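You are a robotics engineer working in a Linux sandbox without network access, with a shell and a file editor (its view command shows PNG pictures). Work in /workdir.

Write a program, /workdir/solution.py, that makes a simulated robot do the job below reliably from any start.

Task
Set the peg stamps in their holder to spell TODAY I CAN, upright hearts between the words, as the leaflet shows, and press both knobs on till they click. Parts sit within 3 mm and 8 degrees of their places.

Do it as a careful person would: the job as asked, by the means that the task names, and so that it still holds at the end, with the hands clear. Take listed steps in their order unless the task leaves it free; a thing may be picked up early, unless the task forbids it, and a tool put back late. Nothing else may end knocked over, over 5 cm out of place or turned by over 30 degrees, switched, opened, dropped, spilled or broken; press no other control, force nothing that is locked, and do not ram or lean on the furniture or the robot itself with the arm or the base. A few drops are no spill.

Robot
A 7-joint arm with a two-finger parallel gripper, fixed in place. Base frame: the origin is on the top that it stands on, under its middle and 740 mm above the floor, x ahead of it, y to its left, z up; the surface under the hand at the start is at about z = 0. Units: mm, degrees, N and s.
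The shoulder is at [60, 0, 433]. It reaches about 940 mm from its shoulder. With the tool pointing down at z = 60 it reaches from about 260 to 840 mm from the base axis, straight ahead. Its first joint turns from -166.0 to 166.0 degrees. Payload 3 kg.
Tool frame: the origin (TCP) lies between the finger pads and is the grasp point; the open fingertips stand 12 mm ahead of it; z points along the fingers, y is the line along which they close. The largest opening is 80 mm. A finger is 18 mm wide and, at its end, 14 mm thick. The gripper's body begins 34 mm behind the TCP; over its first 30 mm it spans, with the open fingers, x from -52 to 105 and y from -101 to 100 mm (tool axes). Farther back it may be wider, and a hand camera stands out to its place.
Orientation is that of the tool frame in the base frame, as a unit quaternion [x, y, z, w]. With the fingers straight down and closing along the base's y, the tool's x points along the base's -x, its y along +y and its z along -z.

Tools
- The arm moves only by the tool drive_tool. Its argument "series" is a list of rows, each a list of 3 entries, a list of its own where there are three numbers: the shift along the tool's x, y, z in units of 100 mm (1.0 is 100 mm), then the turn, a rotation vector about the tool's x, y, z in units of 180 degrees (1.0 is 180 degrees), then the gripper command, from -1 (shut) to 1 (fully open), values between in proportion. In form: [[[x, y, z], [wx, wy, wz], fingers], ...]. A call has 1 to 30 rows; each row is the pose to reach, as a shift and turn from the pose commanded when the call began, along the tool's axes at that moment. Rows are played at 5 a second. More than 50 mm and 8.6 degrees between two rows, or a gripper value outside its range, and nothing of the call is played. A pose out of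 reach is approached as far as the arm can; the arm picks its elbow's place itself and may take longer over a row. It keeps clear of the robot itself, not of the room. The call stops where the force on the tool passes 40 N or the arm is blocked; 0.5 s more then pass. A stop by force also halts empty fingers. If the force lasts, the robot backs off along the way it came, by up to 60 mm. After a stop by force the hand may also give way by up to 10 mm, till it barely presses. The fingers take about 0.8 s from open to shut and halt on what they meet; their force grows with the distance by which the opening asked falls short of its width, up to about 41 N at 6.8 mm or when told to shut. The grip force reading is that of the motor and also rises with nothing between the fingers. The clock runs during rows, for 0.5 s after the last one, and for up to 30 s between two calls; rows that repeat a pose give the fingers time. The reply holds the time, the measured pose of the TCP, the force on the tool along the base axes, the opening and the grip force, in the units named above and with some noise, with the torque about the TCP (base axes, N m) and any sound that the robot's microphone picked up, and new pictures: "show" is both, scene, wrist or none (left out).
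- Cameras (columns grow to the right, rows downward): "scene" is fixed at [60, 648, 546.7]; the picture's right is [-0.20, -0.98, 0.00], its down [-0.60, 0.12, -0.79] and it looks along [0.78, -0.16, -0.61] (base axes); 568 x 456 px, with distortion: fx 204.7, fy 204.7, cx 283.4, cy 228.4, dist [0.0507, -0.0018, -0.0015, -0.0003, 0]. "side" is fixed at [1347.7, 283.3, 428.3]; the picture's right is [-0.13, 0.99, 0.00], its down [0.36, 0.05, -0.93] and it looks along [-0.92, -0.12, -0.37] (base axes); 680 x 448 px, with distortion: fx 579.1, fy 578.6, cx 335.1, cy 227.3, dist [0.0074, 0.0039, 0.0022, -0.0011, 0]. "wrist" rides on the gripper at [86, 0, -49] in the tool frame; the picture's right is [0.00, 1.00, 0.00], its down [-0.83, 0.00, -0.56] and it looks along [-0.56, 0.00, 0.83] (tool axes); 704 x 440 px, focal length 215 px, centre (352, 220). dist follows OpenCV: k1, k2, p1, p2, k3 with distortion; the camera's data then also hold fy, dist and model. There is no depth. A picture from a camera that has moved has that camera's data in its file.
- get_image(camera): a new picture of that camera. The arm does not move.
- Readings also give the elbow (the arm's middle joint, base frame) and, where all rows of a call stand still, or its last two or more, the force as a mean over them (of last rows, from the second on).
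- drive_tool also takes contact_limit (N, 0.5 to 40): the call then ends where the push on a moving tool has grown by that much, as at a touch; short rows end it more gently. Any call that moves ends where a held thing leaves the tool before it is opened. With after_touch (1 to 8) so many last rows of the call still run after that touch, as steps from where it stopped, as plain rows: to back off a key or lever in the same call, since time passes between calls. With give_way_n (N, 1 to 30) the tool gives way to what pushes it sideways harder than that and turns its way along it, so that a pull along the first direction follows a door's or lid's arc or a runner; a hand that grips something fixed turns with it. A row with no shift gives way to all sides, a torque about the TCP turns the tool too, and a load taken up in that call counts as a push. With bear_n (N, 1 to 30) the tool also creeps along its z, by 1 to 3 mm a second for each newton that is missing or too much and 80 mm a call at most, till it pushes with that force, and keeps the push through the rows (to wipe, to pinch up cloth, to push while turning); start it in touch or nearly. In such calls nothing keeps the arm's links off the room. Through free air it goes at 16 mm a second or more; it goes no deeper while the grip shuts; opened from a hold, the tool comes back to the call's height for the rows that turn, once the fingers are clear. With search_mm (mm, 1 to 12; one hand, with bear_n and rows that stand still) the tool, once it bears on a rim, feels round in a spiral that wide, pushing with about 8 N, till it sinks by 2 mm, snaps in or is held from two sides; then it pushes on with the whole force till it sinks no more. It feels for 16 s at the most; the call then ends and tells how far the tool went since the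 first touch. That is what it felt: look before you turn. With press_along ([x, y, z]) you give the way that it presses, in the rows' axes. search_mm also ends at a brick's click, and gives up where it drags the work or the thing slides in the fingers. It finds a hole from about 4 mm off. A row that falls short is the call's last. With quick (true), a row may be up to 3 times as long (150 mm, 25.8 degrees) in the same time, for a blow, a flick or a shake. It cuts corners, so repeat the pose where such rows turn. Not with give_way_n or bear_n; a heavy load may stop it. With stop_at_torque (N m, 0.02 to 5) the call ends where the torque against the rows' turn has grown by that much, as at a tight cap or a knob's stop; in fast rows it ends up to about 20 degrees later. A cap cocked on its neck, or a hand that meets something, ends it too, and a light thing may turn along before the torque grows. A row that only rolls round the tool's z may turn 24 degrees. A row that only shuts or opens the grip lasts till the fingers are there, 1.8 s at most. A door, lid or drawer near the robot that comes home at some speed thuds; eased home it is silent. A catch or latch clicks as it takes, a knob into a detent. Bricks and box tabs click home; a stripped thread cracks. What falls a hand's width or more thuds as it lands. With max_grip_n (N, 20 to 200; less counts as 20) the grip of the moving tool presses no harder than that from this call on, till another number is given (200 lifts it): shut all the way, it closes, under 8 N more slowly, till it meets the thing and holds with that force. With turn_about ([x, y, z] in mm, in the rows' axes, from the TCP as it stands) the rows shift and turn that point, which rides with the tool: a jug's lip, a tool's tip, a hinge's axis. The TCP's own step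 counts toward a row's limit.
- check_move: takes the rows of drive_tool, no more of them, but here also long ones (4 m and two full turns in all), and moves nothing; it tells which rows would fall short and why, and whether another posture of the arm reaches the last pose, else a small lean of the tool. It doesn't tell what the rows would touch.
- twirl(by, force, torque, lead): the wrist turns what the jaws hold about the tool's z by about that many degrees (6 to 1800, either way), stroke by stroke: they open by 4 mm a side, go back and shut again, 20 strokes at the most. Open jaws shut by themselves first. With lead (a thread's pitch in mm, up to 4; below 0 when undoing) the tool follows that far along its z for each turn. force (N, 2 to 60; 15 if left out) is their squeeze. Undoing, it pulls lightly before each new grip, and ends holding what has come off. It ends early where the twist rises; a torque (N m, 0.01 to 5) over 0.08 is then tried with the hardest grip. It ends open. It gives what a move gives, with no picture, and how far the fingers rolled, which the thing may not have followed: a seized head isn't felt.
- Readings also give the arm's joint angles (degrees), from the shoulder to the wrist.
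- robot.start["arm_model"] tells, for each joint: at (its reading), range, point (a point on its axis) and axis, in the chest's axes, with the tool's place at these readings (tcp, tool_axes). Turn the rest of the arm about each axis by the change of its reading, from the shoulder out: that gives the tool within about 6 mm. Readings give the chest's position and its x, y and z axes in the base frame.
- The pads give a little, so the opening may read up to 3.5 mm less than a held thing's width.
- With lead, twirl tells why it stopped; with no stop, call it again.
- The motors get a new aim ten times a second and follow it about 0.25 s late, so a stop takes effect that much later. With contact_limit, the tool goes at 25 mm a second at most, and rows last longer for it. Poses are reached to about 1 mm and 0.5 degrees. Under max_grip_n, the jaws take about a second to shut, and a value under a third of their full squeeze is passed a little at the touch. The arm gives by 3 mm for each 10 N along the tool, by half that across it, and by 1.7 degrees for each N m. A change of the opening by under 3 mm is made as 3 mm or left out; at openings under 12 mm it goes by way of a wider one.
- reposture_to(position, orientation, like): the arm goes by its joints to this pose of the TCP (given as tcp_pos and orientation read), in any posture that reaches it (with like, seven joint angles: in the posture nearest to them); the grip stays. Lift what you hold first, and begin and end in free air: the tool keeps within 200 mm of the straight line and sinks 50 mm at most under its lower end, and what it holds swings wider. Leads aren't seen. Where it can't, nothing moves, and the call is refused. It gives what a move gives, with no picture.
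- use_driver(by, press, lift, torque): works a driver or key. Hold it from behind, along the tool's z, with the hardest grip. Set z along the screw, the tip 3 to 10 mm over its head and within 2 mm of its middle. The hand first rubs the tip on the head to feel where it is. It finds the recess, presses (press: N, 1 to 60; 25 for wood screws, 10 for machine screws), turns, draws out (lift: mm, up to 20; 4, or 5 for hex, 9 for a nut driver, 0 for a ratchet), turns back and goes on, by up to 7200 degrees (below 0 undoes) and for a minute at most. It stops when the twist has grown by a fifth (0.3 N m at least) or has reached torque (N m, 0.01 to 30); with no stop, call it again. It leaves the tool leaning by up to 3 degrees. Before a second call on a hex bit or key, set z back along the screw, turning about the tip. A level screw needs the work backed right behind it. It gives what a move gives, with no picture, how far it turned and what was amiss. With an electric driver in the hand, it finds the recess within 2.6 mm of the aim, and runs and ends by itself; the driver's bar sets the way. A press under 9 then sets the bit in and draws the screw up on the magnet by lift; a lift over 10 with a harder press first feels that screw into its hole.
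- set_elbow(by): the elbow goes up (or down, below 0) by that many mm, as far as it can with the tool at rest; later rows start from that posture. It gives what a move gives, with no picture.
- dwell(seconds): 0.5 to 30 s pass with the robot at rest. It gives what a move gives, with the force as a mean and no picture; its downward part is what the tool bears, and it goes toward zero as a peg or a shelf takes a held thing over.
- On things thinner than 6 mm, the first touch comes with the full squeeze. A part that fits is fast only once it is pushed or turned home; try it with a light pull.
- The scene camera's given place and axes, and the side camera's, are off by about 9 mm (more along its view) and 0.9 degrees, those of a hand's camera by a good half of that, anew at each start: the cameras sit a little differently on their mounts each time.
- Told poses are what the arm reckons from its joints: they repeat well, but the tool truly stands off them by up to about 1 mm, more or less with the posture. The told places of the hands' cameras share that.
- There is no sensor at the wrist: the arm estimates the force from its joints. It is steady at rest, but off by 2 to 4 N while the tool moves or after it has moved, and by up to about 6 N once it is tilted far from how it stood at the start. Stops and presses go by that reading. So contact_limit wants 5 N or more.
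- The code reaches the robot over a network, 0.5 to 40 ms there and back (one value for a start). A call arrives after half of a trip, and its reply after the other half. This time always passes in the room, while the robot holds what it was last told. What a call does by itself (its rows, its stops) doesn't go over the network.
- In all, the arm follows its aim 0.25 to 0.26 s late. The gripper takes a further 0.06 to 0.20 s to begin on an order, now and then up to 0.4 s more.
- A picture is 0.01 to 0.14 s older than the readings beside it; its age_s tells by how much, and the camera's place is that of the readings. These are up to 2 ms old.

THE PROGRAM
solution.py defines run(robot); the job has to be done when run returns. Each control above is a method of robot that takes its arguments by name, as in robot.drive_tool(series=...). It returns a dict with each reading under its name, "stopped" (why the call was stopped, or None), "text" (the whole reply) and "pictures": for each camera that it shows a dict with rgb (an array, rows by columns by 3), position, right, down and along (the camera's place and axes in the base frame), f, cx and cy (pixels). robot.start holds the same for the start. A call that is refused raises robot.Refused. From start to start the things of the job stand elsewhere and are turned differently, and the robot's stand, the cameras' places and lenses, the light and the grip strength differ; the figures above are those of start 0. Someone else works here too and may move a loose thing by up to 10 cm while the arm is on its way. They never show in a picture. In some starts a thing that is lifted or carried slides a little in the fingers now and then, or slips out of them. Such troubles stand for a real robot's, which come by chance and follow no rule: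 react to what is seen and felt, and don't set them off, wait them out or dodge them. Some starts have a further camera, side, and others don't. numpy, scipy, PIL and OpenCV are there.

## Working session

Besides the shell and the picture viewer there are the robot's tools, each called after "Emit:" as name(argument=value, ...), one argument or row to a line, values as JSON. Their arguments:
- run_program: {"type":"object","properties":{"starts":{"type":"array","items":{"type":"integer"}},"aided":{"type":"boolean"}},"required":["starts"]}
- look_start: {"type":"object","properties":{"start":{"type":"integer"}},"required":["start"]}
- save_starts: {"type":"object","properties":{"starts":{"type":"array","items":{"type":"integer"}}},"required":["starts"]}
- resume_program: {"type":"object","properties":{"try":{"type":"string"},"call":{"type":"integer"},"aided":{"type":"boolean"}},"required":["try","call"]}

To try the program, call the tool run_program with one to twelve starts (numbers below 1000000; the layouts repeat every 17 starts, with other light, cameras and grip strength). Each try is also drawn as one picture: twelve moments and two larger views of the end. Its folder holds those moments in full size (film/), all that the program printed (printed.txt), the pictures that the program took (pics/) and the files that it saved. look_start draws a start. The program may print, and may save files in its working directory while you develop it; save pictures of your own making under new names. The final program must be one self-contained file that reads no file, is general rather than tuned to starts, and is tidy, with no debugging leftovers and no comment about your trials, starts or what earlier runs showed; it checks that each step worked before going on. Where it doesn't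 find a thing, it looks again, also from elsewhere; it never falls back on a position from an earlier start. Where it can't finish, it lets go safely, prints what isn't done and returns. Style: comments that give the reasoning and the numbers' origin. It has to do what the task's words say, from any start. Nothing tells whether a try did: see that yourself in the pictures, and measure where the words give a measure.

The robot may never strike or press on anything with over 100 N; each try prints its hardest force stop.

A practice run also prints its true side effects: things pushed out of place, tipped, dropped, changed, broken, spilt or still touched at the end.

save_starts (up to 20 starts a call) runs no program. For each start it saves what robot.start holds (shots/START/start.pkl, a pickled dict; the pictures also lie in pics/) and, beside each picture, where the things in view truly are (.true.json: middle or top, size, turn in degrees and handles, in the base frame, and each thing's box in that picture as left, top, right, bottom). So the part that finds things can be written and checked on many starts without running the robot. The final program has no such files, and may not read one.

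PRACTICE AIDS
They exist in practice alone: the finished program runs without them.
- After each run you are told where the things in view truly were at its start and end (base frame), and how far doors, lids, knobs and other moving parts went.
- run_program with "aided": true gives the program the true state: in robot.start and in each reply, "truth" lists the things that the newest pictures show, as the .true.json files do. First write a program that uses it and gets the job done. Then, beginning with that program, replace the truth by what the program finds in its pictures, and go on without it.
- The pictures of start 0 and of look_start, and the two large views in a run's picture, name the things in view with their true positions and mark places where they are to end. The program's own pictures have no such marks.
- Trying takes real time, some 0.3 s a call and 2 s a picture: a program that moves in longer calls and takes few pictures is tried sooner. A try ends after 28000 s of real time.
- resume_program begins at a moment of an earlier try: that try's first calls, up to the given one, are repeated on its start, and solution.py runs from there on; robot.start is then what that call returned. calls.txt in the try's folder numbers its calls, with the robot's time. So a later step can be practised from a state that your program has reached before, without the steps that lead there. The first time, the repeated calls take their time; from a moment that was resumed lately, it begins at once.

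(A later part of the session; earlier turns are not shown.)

```bash
cd /workdir; cat src/40_arm.py src/50_scene.py
```

```text
# ---------------------------------------------------------------- the arm

SHORT = "the arm fell short"


class Kinematics:
    """The arm's joints as robot.start tells them, to choose postures with the elbow upright."""

    def __init__(self, start):
        model, chest = start["arm_model"], np.array(start["chest position"])
        self.zero, self.limits = np.array(model["at"]), np.array(model["range"])
        self.points, self.tcp = np.array(model["point"]) + chest, np.array(model["tcp"]) + chest
        self.axes = np.array(model["axis"]) / np.linalg.norm(model["axis"], axis=1)[:, None]
        self.tool_axes = np.array(model["tool_axes"]).T
        self.shoulder = self.points[1]

    def forward(self, joints):
        """The TCP, the tool's axes, and a point on each joint's axis with that axis."""
        rotation, shift, points, axes = np.eye(3), np.zeros(3), [], []
        for point, axis, angle in zip(self.points, self.axes, np.radians(joints - self.zero)):
            points.append(rotation @ point + shift)
            axes.append(rotation @ axis)
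            step = turn(axis * angle)
            shift, rotation = shift + rotation @ (point - step @ point), rotation @ step
        return rotation @ self.tcp + shift, rotation @ self.tool_axes, np.array(points), np.array(axes)

    def bearing(self, point):
        return angle_of(point - self.shoulder)

    def roll(self, pose):
        """Joint 7 at this pose with the elbow upright, within the turn that is centred on its range."""
        middle = self.limits[6].mean()
        return middle + wrap(self.bearing(pose.at) + 180 - pose.yaw - middle)

    def posture(self, pose):
        """Joint angles for a pose, with joints 3 and 5 as near to zero as can be; None if out of reach."""
        low, high = self.limits[:, 0] + 1, self.limits[:, 1] - 1
        low[3] = 34  # the elbow is straight at 27 degrees, where the arm cannot move outward
        # Near its end stops joint 7 leaves its turning to the elbow, which then swings far out.
        low[6], high[6] = low[6] + 7, high[6] - 7
        if not low[6] < self.roll(pose) < high[6]:
            return None
        joints = np.array([self.bearing(pose.at), 40, 0, 110, 0, 30, self.roll(pose)])
        pull, goal = 1e-4 * np.array([0, 0, 1, 0, 0.5, 0, 0]), pose.axes
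        for _ in range(40):
            tcp, tool_axes, points, axes = self.forward(joints)
            error = np.r_[(pose.at - tcp) / 300, turn_vector(goal @ tool_axes.T)]
            jacobian = np.r_[np.cross(axes, tcp - points).T / 300, axes.T]
            step = np.degrees(np.linalg.solve(jacobian.T @ jacobian + np.diag(pull + 2e-4),
                                              jacobian.T @ error - pull * np.radians(joints)))
            before, joints = joints, np.clip(joints + step * min(1, 25 / (abs(step).max() + 1e-9)), low, high)
            if abs(joints - before).max() < 0.1:
                break
        return joints if np.linalg.norm(error) * 300 < 0.7 and self.upright(joints) else None

    def upright(self, joints, most=100):
        """Whether the elbow keeps to the plane through shoulder and wrist and stays ahead of the shoulder.

        Nothing keeps the arm's links off the room, and a wall can be within 200 mm of the shoulder.
        """
        points = self.forward(joints)[2]
        ahead, aside, _ = (points[3] - self.shoulder) @ about_z(self.bearing(points[4]))
        return ahead > 20 and abs(aside) < most


class Arm:
    """Moves the tool to poses in the base frame and keeps the newest reading."""

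    def __init__(self, robot):
        self.robot, self.reading = robot, robot.start
        self.kinematics = Kinematics(robot.start)
        self.pose = self.measured  # the commanded pose, which rows are counted from
        self.opening = 80.0
        self.sounds = []

    @property
    def measured(self):
        axes = Rotation.from_quat(self.reading["orientation"]).as_matrix()
        return ToolPose(self.reading["tcp_pos"], angle_of(axes[:, 1]) + 90,
                        np.degrees(np.arctan2(axes[2, 0], -axes[2, 2])))

    @property
    def gap(self):
        return self.reading["finger_gap"]

    @property
    def joints(self):
        return np.array(self.reading["joint angles"])

    def path(self, start, goal, step=40.0):
        """Poses along a straight line, turning the way round that keeps joint 7 within its range."""
        kin = self.kinematics
        yaw = wrap(kin.bearing(goal.at) - kin.bearing(start.at)) - (kin.roll(goal) - kin.roll(start))
        if abs(wrap(goal.yaw - start.yaw)) < 10:
            yaw = wrap(goal.yaw - start.yaw)
        tilt = goal.tilt - start.tilt
        count = int(max(1, np.ceil(np.linalg.norm(goal.at - start.at) / step), np.ceil(np.hypot(yaw, tilt) / 8)))
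        return [ToolPose(start.at + t * (goal.at - start.at), start.yaw + t * yaw, start.tilt + t * tilt)
                for t in np.arange(1, count + 1) / count]

    def rows(self, poses):
        axes = self.pose.axes
        return [[(self.pose.to_local(pose.at) / 100).tolist(), (turn_vector(axes.T @ pose.axes) / np.pi).tolist(),
                 self.opening / 40 - 1] for pose in poses]

    def drive(self, poses, **options):
        """One call through the poses; returns why it did not get to the last one, if it did not."""
        self.reading = self.robot.drive_tool(series=self.rows(poses), **options)
        self.sounds.append(str(self.reading.get("heard")))
        astray = np.linalg.norm(self.measured.at - poses[-1].at) > 3  # poses are reached to about 1 mm
        self.pose = self.measured if self.reading["stopped"] or astray else poses[-1]
        return self.reading["stopped"] or (SHORT if astray else None)

    def move(self, goal, step=40.0, **options):
        """Go straight to a pose, in stretches between which the elbow is set upright again."""
        poses, retries = self.path(self.pose, goal, step), 1
        while poses:
            count = max(1, sum(abs(p.yaw - poses[0].yaw) + abs(p.tilt - poses[0].tilt) < 70 for p in poses[:24]))
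            stretch, poses = poses[:count], poses[count:]
            stopped = self.drive(stretch if poses else stretch + stretch[-1:], **options)
            if stopped == SHORT and retries:
                poses, retries = self.path(self.pose, goal, step), retries - 1
            elif stopped:
                return stopped
            if poses and not options:
                self.straighten()
        return None

    def straighten(self):
        """The arm lets its elbow drift while the tool turns; bring it back with the tool in place.

        The joints go there in steps of 20 degrees at most, over which the tool strays by a few mm only.
        """
        joints, wanted = self.joints, self.kinematics.posture(self.pose)
        cramped = abs(joints[6] - self.kinematics.limits[6]).min() < 40
        if wanted is None or abs(wanted - joints)[[0, 2, 6] if cramped else [0, 2]].max() < 14:
            return
        for like in np.linspace(joints, wanted, int(abs(wanted - joints).max() / 20) + 2)[1:]:
            try:
                self.reading = self.robot.reposture_to(
                    position=self.pose.at.tolist(), like=like.tolist(),
                    orientation=Rotation.from_matrix(self.pose.axes).as_quat().tolist())
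            except self.robot.Refused:
                return
            if self.reading["stopped"]:
                self.pose = self.measured
                return

    def grip(self, opening, **options):
        self.opening = opening
        return self.drive([self.pose], **options)

    def allows(self, poses):
        """Whether the robot itself says that it can go through these poses without meeting its own body."""
        way = []
        for goal in poses:
            way += self.path(way[-1] if way else self.pose, goal, 150)
        way = way[::-1][::len(way) // 30 + 1][::-1]
        try:
            return "would fall short" not in self.robot.check_move(series=self.rows(way))
        except self.robot.Refused:
            return False


# ---------------------------------------------------------------- what stands where

# The places in the leaflet's order: what belongs there, and where its top is in the holder's frame.
Place = namedtuple("Place", "name x z")
PLACES = [Place(glyph, hole_x(i), HEAD_HEIGHT) for i, glyph in enumerate(PHRASE)] \
    + [Place("knob", side * PIN_X, PART_HEIGHT) for side in (-1, 1)]
SPARES = ("B", "E", "R")


def hand_points(gap):
    """Points on the hand's lower surfaces in tool axes, no more than 10 mm apart."""
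    inner, outer = gap / 2, gap / 2 + FINGER_THICKNESS
    across = np.linspace(-FINGER_WIDTH / 2, FINGER_WIDTH / 2, 3)
    finger = np.r_[lattice(across, np.linspace(inner, outer, 3), [TIP, 2]),
                   lattice(across, [outer + 2], [-8]), lattice(across, [outer + 8], [-20])]
    body = lattice(np.linspace(-30, 30, 7), np.linspace(-101, 101, 21), [BODY])
    # The body's full span in x comes from two narrow boxes: the camera, and one on the other side.
    boxes = np.r_[lattice([-52, -42], np.linspace(-18, 18, 5), [-43, -84]),
                  lattice(np.linspace(65, 105, 5), np.linspace(-18, 18, 5), [-38, -75])]
    flanks = lattice([-32, 0, 32], np.linspace(-101, 101, 11), [-65, -100])
    return np.r_[finger, finger * [1, -1, 1], body, boxes, flanks]


class Scene:
    """The program's map of the board."""

    def __init__(self):
        self.board = None
        self.holder = None  # the middle of its top, with x the way that the phrase reads
        self.loose = []
        self.filled = set()
        self.unchecked = set()  # filled places whose stamps are still to be read again

    def pose_in(self, place):
        return Pose(self.holder.to_base([place.x, 0, place.z]), self.holder.yaw)

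    def seated(self):
        return [Part("knob" if place.name == "knob" else "stamp", self.pose_in(place)) for place in self.filled]

    def open_places(self):
        return [place for place in PLACES if place not in self.filled]

    def empty_holes(self):
        return [i for i in range(len(PHRASE)) if PLACES[i] not in self.filled]

    def solids(self):
        return [solid for part in self.loose + self.seated() for solid in part.solids()]

    def bar(self):
        """The bar as short solids, since one end of it may be behind the camera."""
        ends, half = np.linspace(-BAR_SIZE[0] / 2, BAR_SIZE[0] / 2, 9), BAR_SIZE[1] / 2
        return [self.holder.to_base(lattice(xs, [-half, half], [0, BOARD_TOP - BAR_TOP])) for xs in zip(ends, ends[1:])]

    def holder_distance(self, points):
        """Distance from the bar, as seen from above."""
        return box_distance(self.holder.to_local(points)[..., :2], -np.array(BAR_SIZE) / 2, np.array(BAR_SIZE) / 2)

    def sits_in(self, part, place):
        """Whether a stamp that was read is the right one and within the 3 mm and 8 degrees allowed."""
        off = wrap(part.letter_yaw - self.holder.yaw, 180 if place.name in HALF_TURN else 360)
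        return part.name == place.name and apart(part.pose.at, self.pose_in(place).at) < 3 and abs(off) < 8

    def read_holder(self, view):
        """Note which holes are seen to hold their own stamps."""
        for place in self.unchecked | {PLACES[i] for i in self.empty_holes()}:
            seen = fit_label(view, self.pose_in(place))
            if seen and seen.sharpness > 0.6 and self.sits_in(seen, place):
                self.filled.add(place)
                self.unchecked.discard(place)
                self.loose = [part for part in self.loose if apart(part.middle, seen.middle) > 10]

    def update(self, view):
        """Bring the map up to date with the standing parts that a picture shows; returns the loose ones."""
        self.board.note_bare_table(view)
        self.read_holder(view)
        stamps = find_stamps(view, self.board)
        hidden = stamps + self.seated() + [part for part in self.loose if not part.standing]
        knobs = find_knobs(view, self.board, self.bar() + [solid for part in hidden for solid in part.solids()])
        shown = []
        for seen in stamps + knobs:
            if any(apart(part.pose.at, seen.pose.at) < 10 for part in self.seated()):
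                continue
            known = min(self.loose, key=lambda part: apart(part.pose.at, seen.pose.at), default=None)
            if known and known.standing and known.kind == seen.kind and apart(known.pose.at, seen.pose.at) < 8:
                known.learn(seen, trust=seen.sharpness > min(known.sharpness, 1.0))
            else:
                known = seen
                self.loose = [part for part in self.loose if apart(part.middle, seen.middle) > 18] + [seen]
            shown.append(known)
        # A part is gone only if bare board shows where it stood; glare alone may hide a label.
        self.loose = [part for part in self.loose if part in shown or not part.is_gone(view)]
        return shown

    def strays(self, views):
        """Spots where the pictures show something that is not on the map, the plainest first."""
        found = [stray for view in views for stray in find_strays(view, self.board, self.bar(), self.solids())]
        spots = []
        for _, spot in sorted(found, key=lambda stray: -stray[0]):
            if all(apart(spot, other) > 15 for other in spots):
                spots.append(spot)
        return spots

    def missing(self):
        """The kinds of which the map has fewer than the kit."""
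        kinds = [part.kind for part in self.loose + self.seated()]
        return [kind for kind, count in (("stamp", len(PHRASE) + len(SPARES)), ("knob", 2)) if kinds.count(kind) < count]

    def doubtful(self):
        """The standing parts of which the map has more than there can be, the least sharply seen first."""
        kit = [place.name for place in self.open_places()] + list(SPARES)
        names = [part.name for part in self.loose]
        return sorted((part for part in self.loose if part.standing and names.count(part.name) > kit.count(part.name)),
                      key=lambda part: part.votes.max())

    def clearance(self, points, ignore=None, below=80):
        """The least distance of the points from anything known; only those below a height can meet a part."""
        (x0, x1), (y0, y1), top = STAND
        gaps = [points[:, 2] - BOARD_TOP, self.board.leaflet_distance(points),
                box_distance(points, (x0, y0, 0), (x1, y1, top)) - 4]  # the plate is known to 4 mm
        low = points[points[:, 2] < below]
        if len(low) and self.holder is not None:
            half = np.array([BAR_SIZE[0] / 2, BAR_SIZE[1] / 2, 0])
            local = self.holder.to_local(low)
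            gaps.append(box_distance(local, -half - [0, 0, BAR_TOP], half))
            gaps += [box_distance(local - [x, 0, 0], (-PIN / 2, -PIN / 2, 0), (PIN / 2, PIN / 2, PIN_HEIGHT))
                     for x in (PIN_X, -PIN_X)]
            gaps += [part.distance(low) for part in self.loose + self.seated() if part is not ignore]
        return min(gap.min() for gap in gaps)


class Hold(namedtuple("Hold", "kind at lean quarters")):
    """How a part sits between the pads.

    at is the middle of its top in tool axes, lean the tool's tilt at which it stands upright, and
    quarters the number of quarter turns from the tool's yaw to the way that its letter reads.
    """

    @classmethod
    def of(cls, part, tool):
        """The hold that results when the pads close on a part; they turn it square to themselves."""
        facing = 1 if abs(wrap(part.pose.yaw - tool.yaw)) < 135 else -1
        middle = Pose(part.middle, tool.yaw, facing * part.pose.tilt)
        return cls(part.kind, tool.to_local(middle.to_base([0, 0, PART_HEIGHT / 2])) * [1, 0, 1],
                   tool.tilt + middle.tilt, round((part.letter_yaw - tool.yaw) / 90))

    def part_at(self, tool):
        return Part(self.kind, Pose(tool.to_base(self.at), tool.yaw, self.lean - tool.tilt))

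    def tool_for(self, pose):
        aim = ToolPose([0, 0, 0], pose.yaw, self.lean - pose.tilt)
        return aim.moved(pose.at - aim.to_base(self.at))

    def rest(self):
        """The best way to put the part down: its final tilt (upright if possible) and its tilt when let go.

        Near the board the tool can tilt from -26 to 56 degrees. A part that is let go within 12 degrees
        of a resting face settles on it, since it tips over only from about 25 degrees on.
        """
        for final in (0, 90, -90, 180, -180):
            tool_tilt = np.clip(wrap(self.lean - final), -26, 56)
            if abs(wrap(self.lean - tool_tilt - final)) <= 12:
                return final, wrap(self.lean - tool_tilt)
```

```bash
cd /workdir; sed -n 1,330p src/60_job.py
```

```text
# ---------------------------------------------------------------- getting about and looking

CARRY = 80.0  # TCP height for travel: a held part's foot then passes 14 mm over the other parts


class Surveyor:
    """Moves the hand safely over the board and keeps the map up to date."""

    def __init__(self, robot):
        self.robot, self.arm, self.scene = robot, Arm(robot), Scene()
        self.mount, self.gains, self.calibrated = np.zeros(6), np.ones(3), False
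        self.hold = None
        self.mishaps = []  # where a part fell or the hand met something

    def look(self):
        view = View(self.robot.get_image(camera="wrist")["pictures"]["wrist"], self.mount, self.gains)
        view.hide_hand(self.arm.measured, self.arm.gap, 2 if self.calibrated else 20)
        if self.hold:
            view.clear = view.without(self.hold.part_at(self.arm.measured).solids(), 6)
        return view

    def reachable(self, pose):
        """Whether the arm gets there with its elbow upright and its wrist (75 mm in radius) off everything."""
        joints = self.arm.kinematics.posture(pose)
        if joints is None:
            return False
        wrist = np.r_[self.arm.kinematics.forward(joints)[2][4:], [pose.to_base([0, 0, -207])]]
        return self.scene.clearance(wrist, below=140) > 75

    def room(self, pose, gap, ignore=None):
        return self.scene.clearance(pose.to_base(hand_points(gap)), ignore)

    def passable(self, pose):
        """Whether the hand, with what it holds, keeps 6 mm from everything at this pose."""
        load = self.hold.part_at(pose).solids() if self.hold else []
        hand = pose.to_base(hand_points(max(self.arm.gap, self.arm.opening)))
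        return self.scene.clearance(np.concatenate([hand] + load)) > 6

    def route(self, goal):
        """Waypoints to a pose above the parts: straight if that is free, else higher or round about."""
        start = self.arm.pose
        routes = [[goal]]
        for z in np.array([0, 30]) + max(CARRY, start.at[2], goal.at[2]):
            up, over = start.at_height(z), goal.at_height(z)
            routes.append([up, over, goal])
            for at in ((start.at + goal.at) / 2, self.scene.board.at):
                before, after = (ToolPose([at[0], at[1], z], pose.yaw, 0) for pose in (start, goal))
                routes += [[up, after, over, goal], [up, before, after, over, goal]]
        for waypoints in routes:
            poses = [p for a, b in zip([start] + waypoints, waypoints) for p in self.arm.path(a, b, 15)]
            away = [p for p in poses if min(apart(p.at, start.at), apart(p.at, goal.at)) > 1 or p.at[2] > CARRY + 5]
            if all(map(self.passable, away)) and all(map(self.reachable, away[3::4] + waypoints[1:] + [goal])):
                return waypoints
        return None

    def go(self, goal, **options):
        stopped = self.arm.move(goal, **options)
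        self.check_grip()
        if stopped:
            raise Trouble(stopped)

    def check_grip(self):
        """The pads give by up to 3.5 mm; a smaller opening means that the part has left them."""
        if self.hold and (self.arm.gap < (STEM if self.hold.kind == "knob" else PEG) - 4
                          or "left the tool" in str(self.arm.reading["stopped"])):
            self.hold = None
            self.mishaps.append(self.arm.measured.at)
            raise Lost("the part has slipped out of the fingers", self.arm.measured.at)

    def rise(self):
        if self.arm.pose.at[2] < CARRY - 1:
            self.go(self.arm.pose.at_height(max(CARRY, self.arm.pose.at[2] + 30)))

    def travel(self, goal):
        waypoints = self.route(goal)
        if waypoints is None:
            raise Trouble("there is no free way")
        for pose in waypoints:
            if not np.allclose([*pose.at, pose.yaw, pose.tilt], [*self.arm.pose.at, *self.arm.pose[1:]], atol=0.5):
                self.go(pose)
        self.arm.straighten()

    def look_at(self, target, azimuth, slant, distance, tilt=0.0):
        """A picture of a point from about this direction (slant from the vertical) and distance, or None."""
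        options = product((0, 20, -20, 40, -40), (0, 25, -25, 50, -50), (0, 15, -15, 30), (1, 1.25))
        for aside, swing, lean, farther in sorted(
                options, key=lambda o: abs(o[0]) + 0.6 * abs(o[1]) + abs(o[2] - tilt) + 100 * o[3]):
            ray = np.sin(np.radians(slant)) * heading(azimuth + aside) + [0, 0, np.cos(np.radians(slant))]
            aim = ToolPose([0, 0, 0], azimuth + aside + swing, lean)
            pose = aim.moved(target + farther * distance * ray - aim.to_base(CAMERA))
            x, y, z = pose.to_local(target) - CAMERA
            # The picture reaches from 10 degrees behind the camera's foot to the fingertips at 50 degrees.
            in_sight = -5 < np.degrees(np.arctan2(-x, z)) < 46 and abs(y) < 0.7 * np.hypot(x, z)
            if in_sight and pose.at[2] > CARRY - 10 and self.passable(pose) and self.reachable(pose) \
                    and self.route(pose):
                self.travel(pose)
                return self.look()
        return None

    def find_the_board(self):
        """Get above the board with its pose known, sweeping round if the first pictures miss it."""
        pictures = self.robot.start["pictures"]
        views = [View(pictures["scene"]), View(pictures["wrist"])]
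        views[1].hide_hand(self.arm.measured, self.arm.gap, 20)
        board, share = find_board(views)
        height = self.arm.pose.at[2]
        for bearing in (0, 35, -35):
            if share > 0.7:
                break
            self.arm.move(ToolPose(self.arm.kinematics.shoulder * [1, 1, 0] + 480 * heading(bearing)
                                   + [0, 0, max(height, 320)], bearing + 180))
            views.append(self.look())
            board, share = find_board(views)
        if share < 0.4:
            raise Trouble("the board is not to be seen")
        self.scene.board = board
        # Across first and down after that, since the hand may start above the leaflet.
        middle = ToolPose([board.at[0], board.at[1], height], self.arm.pose.yaw)
        self.go(middle)
        self.go(middle.at_height(190))
        self.arm.straighten()
        across = [self.look_at(board.at, board.yaw + side, 20, 230) for side in (90, -90)]
        views = views[1:] + [view for view in across if view]
        self.scene.board = facing_reader(find_board(views)[0], views)
        self.gains = white_balance(views, self.scene.board)

    def holder_in(self, view, anywhere=False):
        """The holder's pose in a picture, or None; it is looked for where it was unless told otherwise."""
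        scene = self.scene
        guess = scene.holder
        if anywhere:
            found = search_holder(view, scene.board, scene.empty_holes())
            reading = (guess or scene.board).yaw  # the bar is the same from both ends
            guess = Pose(found.at, reading + wrap(found.yaw - reading, 180))
            if scene.filled:
                guess = slid_under(guess, find_stamps(view, scene.board))
        solids = [guess.to_base(scene.holder.to_local(solid)) for part in scene.seated() for solid in part.solids()]
        pose, share = fit_holder(view, guess, scene.empty_holes(), solids, 0.01 if self.calibrated else 5)
        dbg("holder", pose, round(share, 2))
        return pose if share > 0.7 else None

    def find_the_holder(self):
        """Find the holder anywhere on the board, from above its middle or from elsewhere."""
        board = self.scene.board
        for x, side in product((0, 100, -100), (90, -90)):
            view = self.look_at(board.to_base([x, 20, 0]), board.yaw + side, 15, 210)
            holder = view and self.holder_in(view, anywhere=True)
            if holder:
                self.scene.holder = holder.at_height(BAR_TOP)
                return view
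        raise Trouble("the holder is not to be seen")

    def calibrate_camera(self):
        """The mounting is good only if it explains all pictures, which it cannot if the holder was moved."""
        self.find_the_holder()
        holder, views, fits = self.scene.holder, [], []
        # Looks from four sides give the camera's shift and lean, and those from the ends its turn.
        for x, side, tilt in ((0, 90, 0), (-110, 180, 0), (0, 180, 0), (0, -90, 0), (110, 0, 0), (0, 0, 30)):
            view = self.look_at(holder.to_base([x, 0, 0]), holder.yaw + side, 25, 160, tilt)
            fit = view and self.holder_in(view, anywhere=True)
            if fit:
                views.append(view)
                fits.append(fit)
        if len(views) >= 4:
            mount, holder, shares = calibrate(views, fits)
            dbg("cal", mount, holder, np.round(shares, 2))
            if min(shares) > 0.7:
                self.mount, self.scene.holder, self.calibrated = mount, holder, True
                return
        raise Trouble("the pictures of the holder do not agree")

    def look_around(self, spot):
        """Look at a spot from three sides, and map what stands or lies near it."""
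        scene, yaw = self.scene, self.arm.pose.yaw
        scene.loose = [part for part in scene.loose if apart(part.middle, spot) > 20]
        self.arm.opening = 80
        views = [view for side in (0, 65, -65) for view in [self.look_at(spot, yaw + side, 28, 150)] if view]
        if views and scene.holder_distance(spot) < 30:
            scene.holder = self.holder_in(views[0]) or scene.holder
        shown = [scene.update(view) for view in views]
        # From one side a fallen knob may look as if it stood.
        scene.loose = [part for part in scene.loose if part.kind == "stamp" or apart(part.middle, spot) > 90
                       or not part.standing or sum(part in parts for parts in shown) >= min(2, len(views))]
        for stray, kind in product(scene.strays(views) + [spot], scene.missing()):
            if kind in scene.missing() and apart(stray, spot) < 130 \
                    and all(apart(stray, part.middle) > 15 for part in scene.loose):
                part = fit_fallen(views, scene.solids(), kind, stray, scene.board.floor(stray))
                if part and all(np.linalg.norm(part.middle - other.middle) > 18 for other in scene.loose + scene.seated()):
                    scene.loose.append(part)
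        dbg("around", [(p.name, p.middle.round().tolist(), round(p.letter_yaw), round(p.pose.tilt)) for p in scene.loose if apart(p.middle, spot) < 110], len(scene.loose) + len(scene.filled))

    def take_stock(self):
        """Map everything anew, with more looks from other sides for as long as parts are missing."""
        scene, board = self.scene, self.scene.board
        self.arm.opening = 80
        views = [self.find_the_holder()]
        scene.loose, scene.unchecked = [], {place for place in scene.filled if place.name != "knob"}
        scene.update(views[0])
        out = 1 if board.axes[:, 0] @ board.at > 0 else -1
        stations = [(0, -40, -90), (290 * out, -20, 90 + 90 * out), (-290 * out, -20, 90 - 90 * out)]
        stations += [(x, -20, -90) for x in (-290, -100, 100, 290)] + [(x, -20, 90) for x in (290, 100, -100, -290)]
        examined = []
        for number, (x, y, side) in enumerate(stations, 1):
            view = self.look_at(board.to_base([x, y, 0]), board.yaw + side, 22, 185)
            if view:
                scene.update(view)
                views.append(view)
            for spot in [part.middle for part in scene.doubtful()] + scene.strays(views)[:4] if number in (3, 7, 11) else []:
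                if (scene.doubtful() or scene.missing()) and all(apart(spot, other) > 30 for other in examined):
                    examined.append(spot)
                    self.look_around(spot)
            if number >= 3 and not (scene.missing() or scene.doubtful() or scene.unchecked):
                break
        scene.filled -= scene.unchecked
        dbg("stock", [(p.name, p.pose.at.round().tolist(), round(p.letter_yaw)) for p in scene.loose], [p.name for p in PLACES if p in scene.filled])


# ---------------------------------------------------------------- the job

Grasp = namedtuple("Grasp", "turn tilt")  # the tool's yaw is that of the part's pose plus turn


def width_of(kind):
    return KNOB if kind == "knob" else HEAD


def by_ends(part, grasp):
    """Whether a lying part is taken from top to foot. That cannot right it, but gets it out of a corner."""
    return part.pose.tilt % 180 != 0 and abs(wrap(grasp.turn, 180)) > 45


def grasp_pose(part, grasp):
    """The pads on the middle of the head, with the fingertips above what the part sits or will sit on."""
    aim = ToolPose([0, 0, 0], part.pose.yaw + grasp.turn, grasp.tilt)
    middle = part.middle if by_ends(part, grasp) else part.pose.to_base([0, 0, -HEAD_HEIGHT / 2])
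    # A fallen part is taken nearer to the tips, which have to clear the board both before and after.
    tool = aim.moved(middle - aim.to_base([0, 0, 4 if part.standing else 7]))
    tips = tool.to_base(lattice([-FINGER_WIDTH / 2, FINGER_WIDTH / 2], [0], [TIP]))[:, 2].min()
    if part.standing:
        floor = part.pose.at[2] - HEAD_HEIGHT + (1.5 if part.kind == "stamp" else 0)
    else:
        floor = max(lowest(part.kind, part.pose), BOARD_TOP) + 3.5
    return tool.moved([0, 0, max(0, floor - tips)])


def opening_for(part, grasp):
    """6 mm of play on either side, four times the error in a part's measured place."""
    across = part.pose.to_local(part.pose.at + heading(part.pose.yaw + grasp.turn + 90))
    return np.ptp(np.concatenate(SOLIDS[part.kind]) @ across) + 12


class Job(Surveyor):
    """Takes the parts to their places."""

    def __init__(self, robot):
        super().__init__(robot)
        self.carried = None  # the held part as it was on the map
        self.sighted = None  # its hold as the pictures show it
        self.failed = []  # tool poses at which a grasp went wrong
        self.spots_used = []  # where parts have been set aside
        self.homes = {}  # where the spare stamps stood

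    # ---- planning

    def can_stoop(self, tool, gap, least, ignore=None):
        """Whether the hand can go straight down to a pose from travelling height."""
        return all(self.room(tool.at_height(z), gap, ignore) > least for z in np.linspace(tool.at[2], CARRY, 5)) \
            and self.reachable(tool) and self.reachable(tool.at_height(CARRY))

    def wrist_travel(self, pose):
        return abs(self.arm.kinematics.roll(pose) - self.arm.kinematics.roll(self.arm.pose))

    def seat_pose(self, hold, place):
        """A tool pose that puts the held part in its place, with room to open the fingers; or None."""
        pose = self.scene.pose_in(place)
        if hold.kind == "knob":
            turns = (0, 180, 30, -30, 150, -150)
        elif hold.quarters % 2:  # the fingers would be where the neighbours are
            turns = ()
        else:
            turns = (0, 180) if place.name in HALF_TURN else (-90 * hold.quarters,)
        tools = [hold.tool_for(Pose(pose.at, pose.yaw + angle)) for angle in turns]
        tools.sort(key=lambda tool: self.wrist_travel(tool) + 10 * abs(wrap(tool.yaw - pose.yaw, 180)))
        return next((tool for tool in tools if self.can_stoop(tool, width_of(hold.kind) + 8, 0.5)), None)

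    def grasps(self, part, place):
        """Feasible grasps, the best first, each with whether the part can go straight to a place from it.

        A stamp that is taken askew is turned square by the closing pads; it is set aside first.
        """
        if part.kind == "knob" and part.pose.tilt % 180 == 0:
            turns = range(0, 360, 15)
        else:
            turns = [quarter + skew for quarter in range(0, 360, 90) for skew in (0, 12, -12, 24, -24, 36, -36)]
        tilts = (0, 10, -10, 20, -20, 30, 40) if part.standing else (-26, -22, -15, 0, 15, 30, 45, 52)

        def cost(grasp):
            tool = grasp_pose(part, grasp)
            final, tilt = Hold.of(part, tool).rest()
            askew = abs(wrap(grasp.turn, 90)) if part.kind == "stamp" or part.pose.tilt % 180 else 0
            failures = sum(apart(tool.at, bad.at) < 10 and abs(wrap(tool.yaw - bad.yaw)) + abs(tool.tilt - bad.tilt) < 8
                           for bad in self.failed)
            return 2 * abs(final) + 2 * abs(wrap(tilt - final)) + abs(grasp.tilt) + 1.5 * askew \
                + self.wrist_travel(tool) / 50 + 25 * failures + 400 * by_ends(part, grasp)

        options = sorted((Grasp(*option) for option in product(turns, tilts)), key=cost)
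        square = [g for g in options if abs(g.tilt) <= 20 and (part.kind == "knob" or g.turn % 90 == 0)]
        for direct, grasp in [(True, g) for g in square if part.standing and place] + [(False, g) for g in options]:
            tool = grasp_pose(part, grasp)
            if self.can_stoop(tool, opening_for(part, grasp), 3, part) \
                    and (not direct or self.seat_pose(Hold.of(part, tool), place)):
                yield grasp, direct

    def free_poses(self):
        """Places and headings for a part on the bare board; near and roomy ones first.

        They lie well inside the board, where the hand can come straight down however it is turned.
        They face along or across the arm, so that joint 7 can later reach any of the part's four sides.
        """
        scene, kinematics = self.scene, self.arm.kinematics
        sweep = turned((106, BOARD_TOP + 60))  # the hand's body as it turns above a part
        others = np.array([part.middle for part in scene.loose + scene.seated()] + [[0, 0, 0]])
        choices = []
        for spot in scene.board.to_base(raster(BOARD_SIZE[0] / 2 - 60, BOARD_SIZE[1] / 2 - 55, 20)).reshape(-1, 3):
            room = min(np.hypot(*(others - spot)[:, :2].T).min() - KNOB / 2, scene.holder_distance(spot))
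            if room > 30 and 360 < apart(spot, kinematics.shoulder) < 660:
                hemmed_in = scene.clearance(spot * [1, 1, 0] + sweep, below=0) < 4
                tried = sum(apart(spot, other) < 40 for other in self.spots_used)
                choices.append((apart(spot, self.arm.pose.at) - 8 * min(room, 65) + 600 * hemmed_in + 60 * tried, spot))
        for _, spot in sorted(choices, key=lambda choice: choice[0])[:60]:
```

```bash
cd /workdir; sed -n 331,640p src/60_job.py; cat dbg.py drop.py mk.sh lg.sh lg2.sh ed.py
```

```text
            yaws = [kinematics.bearing(spot) + quarter + off for quarter in range(0, 360, 90) for off in (0, 15, -15)]
            for yaw in sorted(yaws, key=lambda yaw: self.wrist_travel(ToolPose(spot, yaw))):
                yield Pose(spot, yaw)

    # ---- taking hold

    def confirm(self, part):
        """Look at a part from just above and correct its pose, for someone may have moved it."""
        scene, spot, view = self.scene, part.middle, self.look()
        shown = scene.update(view)
        if part in shown:
            return
        if part not in scene.loose:
            if not scene.missing():  # the same picture shows where it has gone
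                return
        elif part.standing and part.kind == "stamp":
            seen = fit_label(view, part.pose)
            if seen:
                return part.learn(seen, trust=True)
        else:
            others = [solid for other in scene.loose + scene.seated() if other is not part for solid in other.solids()]
            pose, share = fit_outline([view], [view.without(others)], part.kind, part.pose, spread=(2, 2, 4))
            dbg("confirm", pose, round(share, 2))
            if share > 0.45:
                part.pose = pose
                return
        self.failed.append(self.arm.pose)
        raise Lost(f"the {part.name} is not where it was", spot)

    def approach(self, part, place):
        """Hover above a part. Returns a grasp and whether it is direct, or None if the look changed the plan."""
        arm, believed = self.arm, (part.name, part.letter_yaw)
        for grasp, direct in islice(self.grasps(part, place), 12):
            hover = grasp_pose(part, grasp).at_height(CARRY)
            arm.opening = opening_for(part, grasp)
            dbg("pick", part.name, part.pose, grasp, direct)
            if not self.route(hover):
                continue
            self.travel(hover)
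            self.confirm(part)
            if part not in self.scene.loose or part.name != believed[0] or abs(part.letter_yaw - believed[1]) > 45:
                return None
            tool = grasp_pose(part, grasp)
            if self.can_stoop(tool, arm.opening, 2, part) and arm.allows([tool.at_height(CARRY), tool]):
                return grasp, direct
        raise Trouble(f"there is no way to take hold of the {part.name}")

    def take(self, part, grasp):
        arm, tool = self.arm, grasp_pose(part, grasp)
        self.go(tool.at_height(max(tool.at[2] + 24, CARRY - 24)))
        blocked = arm.move(tool, step=5, contact_limit=8)
        if not blocked:
            arm.grip(0)
        width = PART_HEIGHT if by_ends(part, grasp) else width_of(part.kind)
        if blocked or not width_of(part.kind) - 4 < arm.gap < width + 2:  # the pads give by up to 3.5 mm
            arm.grip(opening_for(part, grasp))
            self.failed.append(tool)
            self.mishaps.append(tool.at)
            raise Lost("the hand met something" if blocked else "the fingers did not close on the head", part.middle)
        self.scene.loose.remove(part)
        self.hold, self.carried = Hold.of(part, arm.measured), part
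        # The picture has a bias of its own, so this first sight only serves to tell later changes.
        self.sighted = self.sight(self.look()) or self.hold
        if np.linalg.norm(self.sighted.at - self.hold.at) > 3.5 or abs(self.sighted.lean - self.hold.lean) > 5:
            self.hold = self.sighted
        self.go(tool.at_height(CARRY + max(0, tool.at[2] - PART_TOP)))

    def sight(self, view):
        """The hold as a picture shows it, or None if it does not show it plainly."""
        tool = self.arm.measured
        pose, share = fit_held(view, self.hold.kind, self.hold.part_at(tool).pose)
        dbg("held", tool.to_local(pose.at) - self.hold.at, round(tool.tilt + pose.tilt - self.hold.lean, 1), round(share, 2))
        if share > 0.7:
            return self.hold._replace(at=tool.to_local(pose.at) * [1, 0, 1], lean=tool.tilt + pose.tilt)

    def follow_slide(self, view):
        """Correct the hold if the part has slid in the fingers; returns whether it has."""
        now = self.sight(view)
        if now is None:
            return False
        shift, tip = now.at - self.sighted.at, now.lean - self.sighted.lean
        # Light alone changes the fit by up to 1.2 mm along the line of sight and by 2 degrees.
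        if np.linalg.norm(shift) < 1.5 and abs(tip) < 3:
            return False
        self.hold = self.hold._replace(at=self.hold.at + shift, lean=self.hold.lean + tip * (abs(tip) >= 3))
        self.sighted = now
        return True

    # ---- setting down

    def lower(self, tool, above, beyond):
        """Go down toward a pose, the last stretch by feel; returns how far above it the tool ends."""
        self.go(tool.moved([0, 0, above]))
        self.arm.move(tool.moved([0, 0, -beyond]), step=2, contact_limit=6)
        self.check_grip()
        return self.arm.measured.at[2] - tool.at[2]

    def release(self, play):
        self.arm.grip(self.arm.gap + play)
        self.hold = None
        self.rise()

    def aside_pose(self, home):
        """A tool pose that puts the held part on the board: as at home if that can be, else anywhere."""
        hold, (final, tilt) = self.hold, self.hold.rest()
        wanted = [Pose(home.at + shift, home.yaw - 90 * hold.quarters) for shift in lattice(*[[0, 15, -15]] * 2, [0])] \
            if home and self.carried.standing else []
        for pose in chain(wanted, self.free_poses()):
            tool = hold.tool_for(resting(hold.kind, pose.at, pose.yaw, tilt))
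            if self.can_put(tool) and self.route(tool.at_height(CARRY)):
                return tool
        raise Trouble("there is no free spot")

    def can_put(self, tool):
        load = np.concatenate(self.hold.part_at(tool).solids())
        return self.scene.clearance(load + [0, 0, 6]) > 5 and self.can_stoop(tool, self.arm.gap + 12, 1.5)

    def set_aside(self, home=None):
        """Put the held part on the board, as upright as the hold allows."""
        for _ in range(4):
            tool = self.aside_pose(home)
            self.travel(tool.at_height(CARRY))
            view = self.look()
            self.scene.update(view)
            if not self.follow_slide(view) and self.can_put(tool):
                break
        short = self.lower(tool, 14, 5)
        dbg("aside", tool, self.hold.rest(), round(short, 1))
        if short > 10:
            self.scene.loose.append(Part("stamp", resting("stamp", self.hold.part_at(tool).middle, tool.yaw, 90)))
            raise Trouble("something is in the way")
        hold, part, (final, _) = self.hold, self.carried, self.hold.rest()
        pose = resting(hold.kind, hold.part_at(tool).middle, tool.yaw, final)
        if part.standing and final == 0:
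            part.pose = Pose(pose.at, tool.yaw + 90 * round((part.pose.yaw - part.letter_yaw) / 90 + hold.quarters))
        else:
            part = Part(hold.kind, pose, sharpness=0.1 * (final == 0))
        self.scene.loose.append(part)
        self.spots_used.append(pose.at)
        self.release(12)

    def line_up(self, place):
        """Hover over a place and measure the part and the holder; returns the tool's goal, or None if it has none."""
        for _ in range(4):
            tool = self.seat_pose(self.hold, place)
            if tool is None:
                return None
            self.travel(tool.at_height(tool.at[2] + 45))
            view = self.look()
            self.follow_slide(view)
            holder = self.holder_in(view)
            if holder is None:
                self.find_the_holder()
                continue
            self.scene.holder = holder
            tool = self.seat_pose(self.hold, place)
            if tool and apart(tool.at, self.arm.pose.at) < 6:
                return tool
        raise Trouble("the holder does not stay put")

    def seat(self, place):
        """Carry the held part to its place and set it in."""
        arm, scene = self.arm, self.scene
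        tool = self.line_up(place)
        if tool is None:
            return self.set_aside()
        arm.sounds = []
        depth = PIN_HEIGHT if place.name == "knob" else PART_HEIGHT - HEAD_HEIGHT
        short = self.lower(tool, depth + 8, 4)
        dbg("seat", place, "short", round(short, 1), (arm.measured.at - tool.at))
        if short > depth + 7:
            raise Trouble("something is in the way")
        if short > depth / 2:  # it stands on the rim
            arm.drive([arm.pose] * 6, bear_n=10, search_mm=4, press_along=(-arm.pose.axes[2]).tolist())
            self.check_grip()
            short = arm.measured.at[2] - tool.at[2]
            dbg("searched", round(short, 1), (arm.measured.at - tool.at))
        if short > depth / 2:
            raise Trouble("the part does not go in")
        if place.name == "knob":
            self.press_home()
        self.release(9)
        if place.name != "knob":
            # The search may have drawn the holder along by a mm or two.
            view = self.look()
            scene.holder = self.holder_in(view) or scene.holder
            seen = fit_label(view, scene.pose_in(place))
            dbg("seated", seen and (seen.name, seen.pose.at - scene.pose_in(place).at, seen.letter_yaw - scene.holder.yaw))
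            if not seen or seen.name in GLYPHS and not scene.sits_in(seen, place):
                raise Lost("the stamp is not seen in its place", scene.pose_in(place).at)
        scene.filled.add(place)

    def press_home(self):
        """Push harder and harder till the knob clicks. The arm gives by 3 mm for each 10 N."""
        def clicked():
            return any("snap" in sound or "click" in sound for sound in self.arm.sounds)

        for force in (18, 26, 34):
            if not clicked():
                self.arm.move(self.arm.pose.moved([0, 0, -4 - 0.3 * force]), step=1.5, contact_limit=force)
                self.check_grip()
        if not clicked():
            raise Trouble("the knob does not click")

    # ---- the whole of it

    def part_for(self, name, goal):
        """The nearest part of this name; failing that, a stamp that cannot be read as it lies."""
        for wanted in (name, "knob" if name == "knob" else "stamp"):
            parts = [part for part in self.scene.loose if part.name == wanted]
            if parts:
                return min(parts, key=lambda part: apart(part.middle, goal) - 1000 * part.standing)
        raise Trouble(f"no {name} is on the map")

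    def shift(self, part, place=None, home=None):
        """One go at moving a part: to a place in the holder if it can be taken straight there, else aside."""
        try:
            plan = self.approach(part, place)
            if plan:
                grasp, direct = plan
                self.take(part, grasp)
                self.seat(place) if direct else self.set_aside(home)
        except Lost as lost:
            print(f"Looking again: {lost}.")
            dbg("LOST", lost)
            self.rise()
            self.look_around(lost.spot)

    def fill(self, place):
        for _ in range(12):
            if place in self.scene.filled:
                return
            goal = self.scene.pose_in(place)
            part = self.part_for(place.name, goal.at)
            column = goal.to_base(lattice([-10, 0, 10], [-10, 0, 10], [-8, 2, 12]))
            blocker = next((other for other in self.scene.loose if other is not part and other.distance(column).min() < 2), None)
            self.shift(blocker) if blocker else self.shift(part, place)
        raise Trouble(f"the {place.name} does not get to its place")

    def upset_spares(self):
        """The spare stamps that stood next to a mishap and no longer stand as they did."""
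        def stands(name, home):
            return any(part.name == name and apart(part.pose.at, home.at) < 35 and abs(wrap(part.letter_yaw - home.yaw)) < 22
                       for part in self.scene.loose)

        return [name for name, home in self.homes.items()
                if any(apart(home.at, spot) < 90 for spot in self.mishaps) and not stands(name, home)]

    def note_spares(self):
        for part in self.scene.loose:
            if part.name in SPARES and all(apart(part.middle, spot) > 120 for spot in self.mishaps):
                self.homes[part.name] = Pose(part.pose.at, part.letter_yaw)

    def put_spares_back(self):
        for _ in range(6):
            for name in self.upset_spares()[:1]:
                self.shift(self.part_for(name, self.homes[name].at), home=self.homes[name])

    def clear_hand(self):
        """Get the hand up and empty."""
        self.rise()
        if self.hold:
            self.set_aside()

    def undone(self):
        return [f"the {'heart' if place.name == '*' else place.name} is not in its place" for place in self.scene.open_places()] \
            + [f"the spare {name} is not back in its place" for name in self.upset_spares()]

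    def work(self):
        """Each round begins by taking stock, so the last one checks the finished holder stamp by stamp."""
        for _ in range(8):
            try:
                self.clear_hand()
                if not self.scene.board or len(self.scene.board.leaflet_sides) > 1:
                    self.find_the_board()
                if not self.calibrated:
                    self.calibrate_camera()
                self.take_stock()
                self.note_spares()
                if not self.undone():
                    return
                for place in PLACES:
                    self.fill(place)
                self.put_spares_back()
            except (Trouble, self.robot.Refused) as trouble:
                print(f"Taking stock again: {trouble}.")
                dbg("TROUBLE", trouble)

    def withdraw(self):
        """Leave the hand empty and well above the work."""
        try:
            self.clear_hand()
        except (Trouble, self.robot.Refused):
            if self.hold:  # no free spot can be reached, so put it down by feel where the hand is
                self.arm.move(self.arm.pose.at_height(BOARD_TOP + TIP), step=3, contact_limit=6)
                self.arm.grip(self.arm.gap + 12)
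        if self.arm.pose.at[2] < 150:
            self.arm.move(self.arm.pose.at_height(150))


def run(robot):
    job = Job(robot)
    job.work()
    job.withdraw()
    undone = job.undone()
    print("Not done: " + "; ".join(undone) + "." if undone else "Done: the holder reads TODAY I CAN and both knobs have clicked.")


# ---- development only
import pickle as _pk, builtins as _bi
_LOGF=open('log.txt','w')
def dbg(*a): _bi.print(*a,file=_LOGF,flush=True)
np.set_printoptions(suppress=True,precision=2,linewidth=200)
_STD=('stopped','text','time','tcp_pos','orientation','force','wrist_torque','finger_gap','gripper_force','joint angles','elbow','chest position','chest axes','truth','pictures',"joints allow a turn about the tool's z of",'stops so far')
_drive=Arm.drive
def _d(self,poses,**o):
    r=_drive(self,poses,**o); g=self.reading; m=self.measured; t=poses[-1]
    extra={k:v for k,v in g.items() if k not in _STD and not k.startswith('stopped in') and k!='mean force'}
    dbg('  mv t%.0f'%g['time'],t.at.round(1),round(t.yaw,1),round(t.tilt,1),'err',(m.at-t.at).round(1),'F',g['force'],'gap',g['finger_gap'],g['gripper_force'],'q',np.round(g['joint angles']).astype(int).tolist(),o or '',(r or '')[:70],extra or '')
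    return r
Arm.drive=_d
_st=Arm.straighten
def _s(self):
    q=self.joints; _st(self)
    if abs(q-self.joints).max()>0: dbg('  straighten',q.round(),self.joints.round(),(self.measured.at-self.pose.at).round(1))
Arm.straighten=_s
_look=Surveyor.look; _LOG=[]
def _l(self,*a,**k):
    got={}; rb=self.robot
    class P:
        def __getattr__(s,n): return getattr(rb,n)
        def get_image(s,**kw): got.update(rb.get_image(**kw)); return got
    self.robot=P()
    try: v=_look(self,*a,**k)
    finally: self.robot=rb
    dbg('  pic',len(_LOG))
    _pk.dump(dict(pic=got['pictures']['wrist'],gap=self.arm.gap,mount=self.mount,gains=self.gains,hold=self.hold and tuple(self.hold),truth=got.get('truth'),t=self.arm.reading['time'],holder=self.scene.holder and tuple(self.scene.holder),board=self.scene.board and tuple(self.scene.board)),open('v%03d.pkl'%len(_LOG),'wb'))
    v.truth=got.get('truth')
    if self.hold and v.truth:
        P=self.hold.part_at(self.arm.measured); t=min(v.truth,key=lambda t:np.linalg.norm(P.middle-t['centre']))
        dbg('  true held',t['name'],P.pose.to_local(t['centre'])+[0,0,15.5],'yaw',round(wrap(t['yaw']-P.pose.yaw,90)),'tilt',t['tilt'],'exp',round(P.pose.tilt))
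    _LOG.append(1)
    return v
Surveyor.look=_l

# ---- development only: put parts down badly
_take=Job.take; _DONE=set()
_rng=np.random.default_rng(int(abs(hash(str(_bi.open.__name__)))%1)+7)
SCEN={0:(40,-35,50,4),1:(-40,-5,50,6),2:(0,195,-26,25),3:(-110,-190,50,4),4:(60,35,20,25),6:(100,-45,50,30),8:(-60,100,50,20),11:(110,-50,50,20),12:(0,-185,40,10)}
def _t(self,part,grasp):
    _take(self,part,grasp)
    k=len(self.scene.filled)
    if k in _DONE or k not in SCEN or not part.standing: return
    _DONE.add(k); x,y,tilt,h=SCEN[k]; B=self.scene.board; at=B.to_base([x,y,0])
    rng=np.random.default_rng(int(abs(B.at[0]*10))+k)
    floor=BAR_TOP if self.scene.holder_distance(at)<0 else B.floor(at)
    if y>170: B.foot=np.maximum(B.foot,200)
    for yaw in rng.uniform(0,360,60):
        tool=self.hold.tool_for(resting(self.hold.kind,at,yaw,self.hold.lean-tilt,floor+h))
        if self.can_stoop(tool,35,1) and self.route(tool.at_height(CARRY+10)): break
    else: dbg('FORCED none',k); return
    self.travel(tool.at_height(CARRY+10)); self.go(tool)
    self.arm.grip(50); self.hold=None; self.mishaps.append(tool.at)
    self.rise(); v=self.look()
    t=min(v.truth,key=lambda t:apart(t['centre'],at)+1000*('stamp holder' in t['name'] or 'board' in t['name']))
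    dbg('FORCED',k,t['name'],t['centre'],B.to_local(t['centre']).round(),t['yaw'],t['tilt'])
    raise Lost('forced',tool.at)
Job.take=_t
#!/bin/bash
# usage: mk.sh [extra files...]
cd /workdir; cat src/[0-9]*.py "$@" > solution.py; python3 -m py_compile solution.py && wc -l solution.py
#!/bin/bash
grep -v '^  mv\|^  pic\|^  straight\|^knob?' /workdir/runs/$1/log.txt | cut -c1-${2:-260}
#!/bin/bash
grep '^FORCED\|^LOST\|^TROUBLE\|^pick\|^fallen\|^aside\|^searched\|^confirm\|^cal\|^around' /workdir/runs/$1/log.txt | sed 's/np.float64//g; s/Pose(at=array//; s/\([0-9]\.[0-9]\)[0-9]\{3,\}/\1/g; s/\[(0\.[0-9]*, [0-9.]*, [0-9.]*), \((0.[^]]*\)\]/[..]/' | cut -c1-${2:-200}
def sub(path,old,new,cnt=1):
    s=open(path).read()
    assert s.count(old)>=1,(path,old)
    assert cnt!=1 or s.count(old)==1,(path,old,s.count(old))
    open(path,'w').write(s.replace(old,new))
HD,VW,HO,P,A,S,J=['/workdir/src/'+n+'.py' for n in '00_head 10_view 20_holder 30_parts 40_arm 50_scene 60_job'.split()]
```

```bash
cd /workdir; cat dev.py; ls runs | head -80; du -sh runs
```

```text
import glob,json,pickle,os,sys
for _f in sorted(glob.glob('/workdir/src/[0-9]*.py')): exec(compile(open(_f).read(),_f,'exec'))
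def truth(s):
    seen={}
    for f in sorted(glob.glob(f'/workdir/shots/{s}/pics/*.true.json')):
        for t in json.load(open(f))['things']: seen[(t['name'],tuple(t['centre']))]=t
    return list(seen.values())
def start(s): return pickle.load(open(f'/workdir/shots/{s}/start.pkl','rb'))
def loadpic(path):
    p=json.load(open(path.replace('.png','.json'))); p['rgb']=cv2.imread(path)[:,:,::-1].copy(); return p
CAMAX=np.array([[0,1,0],[-.8272,0,-.562],[-.562,0,.8272]]).T
def tool_of(v):
    R=v.told_axes@CAMAX.T
    return ToolPose(v.told_place-R@CAMERA,angle_of(R[:,1])+90,np.degrees(np.arctan2(R[2,0],-R[2,2])))
def bright(im,g=.6): return (255*(np.clip(im,0,255)/255.)**g).astype('u1')
def runviews(d,mount=None,sel=None):
    F=sorted(glob.glob(f'/workdir/runs/{d}/v*.pkl'))
    R=[pickle.load(open(f,'rb')) for f in F]
    m=mount
    if m is None: m=np.load(f'/workdir/runs/{d}/mount.npy') if os.path.exists(f'/workdir/runs/{d}/mount.npy') else R[-1]['mount']
    g=R[-1].get('gains')
    if g is None: g=white_balance([View(r['pic']) for r in R[:2]],Pose(*R[-1]['board']))
    out=[]
    for i,r in enumerate(R):
        if sel is not None and i not in sel: out.append(None); continue
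        v=View(r['pic'],m,g); v.hide_hand(tool_of(v),r['gap'],4); v.rec=r; out.append(v)
    return out
def tname(t):
    n=t['name']
    return 'knob' if 'knob' in n else '*' if 'heart' in n else n.split()[1].upper() if n.startswith('letter') else None
def sheet(ims,n,path='v/a.png'):
    ims=list(ims); ims+=[ims[0]*0]*(-len(ims)%n)
    cv2.imwrite(path,np.vstack([np.hstack(ims[i:i+n]) for i in range(0,len(ims),n)])[...,::-1] if ims[0].ndim==3 else np.vstack([np.hstack(ims[i:i+n]) for i in range(0,len(ims),n)]))

def dbg(*a):
    if os.environ.get('DBG'): print(*a)
np.set_printoptions(suppress=True,precision=2,linewidth=200)
def over(v,pose,kind,S=5,h=50,g=.5):
    u=v.project(pose.to_base([0,0,-12])).round().astype(int); x0,y0=u[0]-h,u[1]-h
    im=cv2.warpAffine(bright(v.rgb,g),np.array([[S,0,-x0*S],[0,S,-y0*S]],float),(2*h*S,2*h*S),flags=cv2.INTER_CUBIC)
    m=outline(v,pose,SOLIDS[kind],1.5)[:,0]
    if kind=='stamp': m=np.r_[m,LABEL_EDGES[:,0]]
    for a in (v.project(pose.to_base(m))-[x0,y0])*S: cv2.circle(im,tuple(int(round(k)) for k in a),1,(255,255,0),-1)
    return im
class Stub:
    class Refused(Exception): pass
    def __init__(s,st): s.start=st
def fakejob(s,rec):
    j=Job(Stub(start(s))); j.calibrated=True; j.mount=rec['mount']; j.gains=rec['gains']
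    j.scene.board=Board(*rec['board']); j.scene.holder=Pose(*rec['holder']); j.scene.board.leaflet_sides=(1,)
    return j
def rec(d,i): return pickle.load(open(f'/workdir/runs/{d}/v{i:03d}.pkl','rb'))
002_start1
003_start1
004_start9
005_start9
006_start16
006_start3
006_start5
006_start9
007_start5
008_start2
008_start5
009_start2
009_start5
010_start2
010_start5
011_start13
011_start16
011_start3
011_start9
012_start0
012_start1
012_start10
012_start3
012_start4
012_start6
012_start7
012_start8
013_start11
013_start14
2.7G	runs
```

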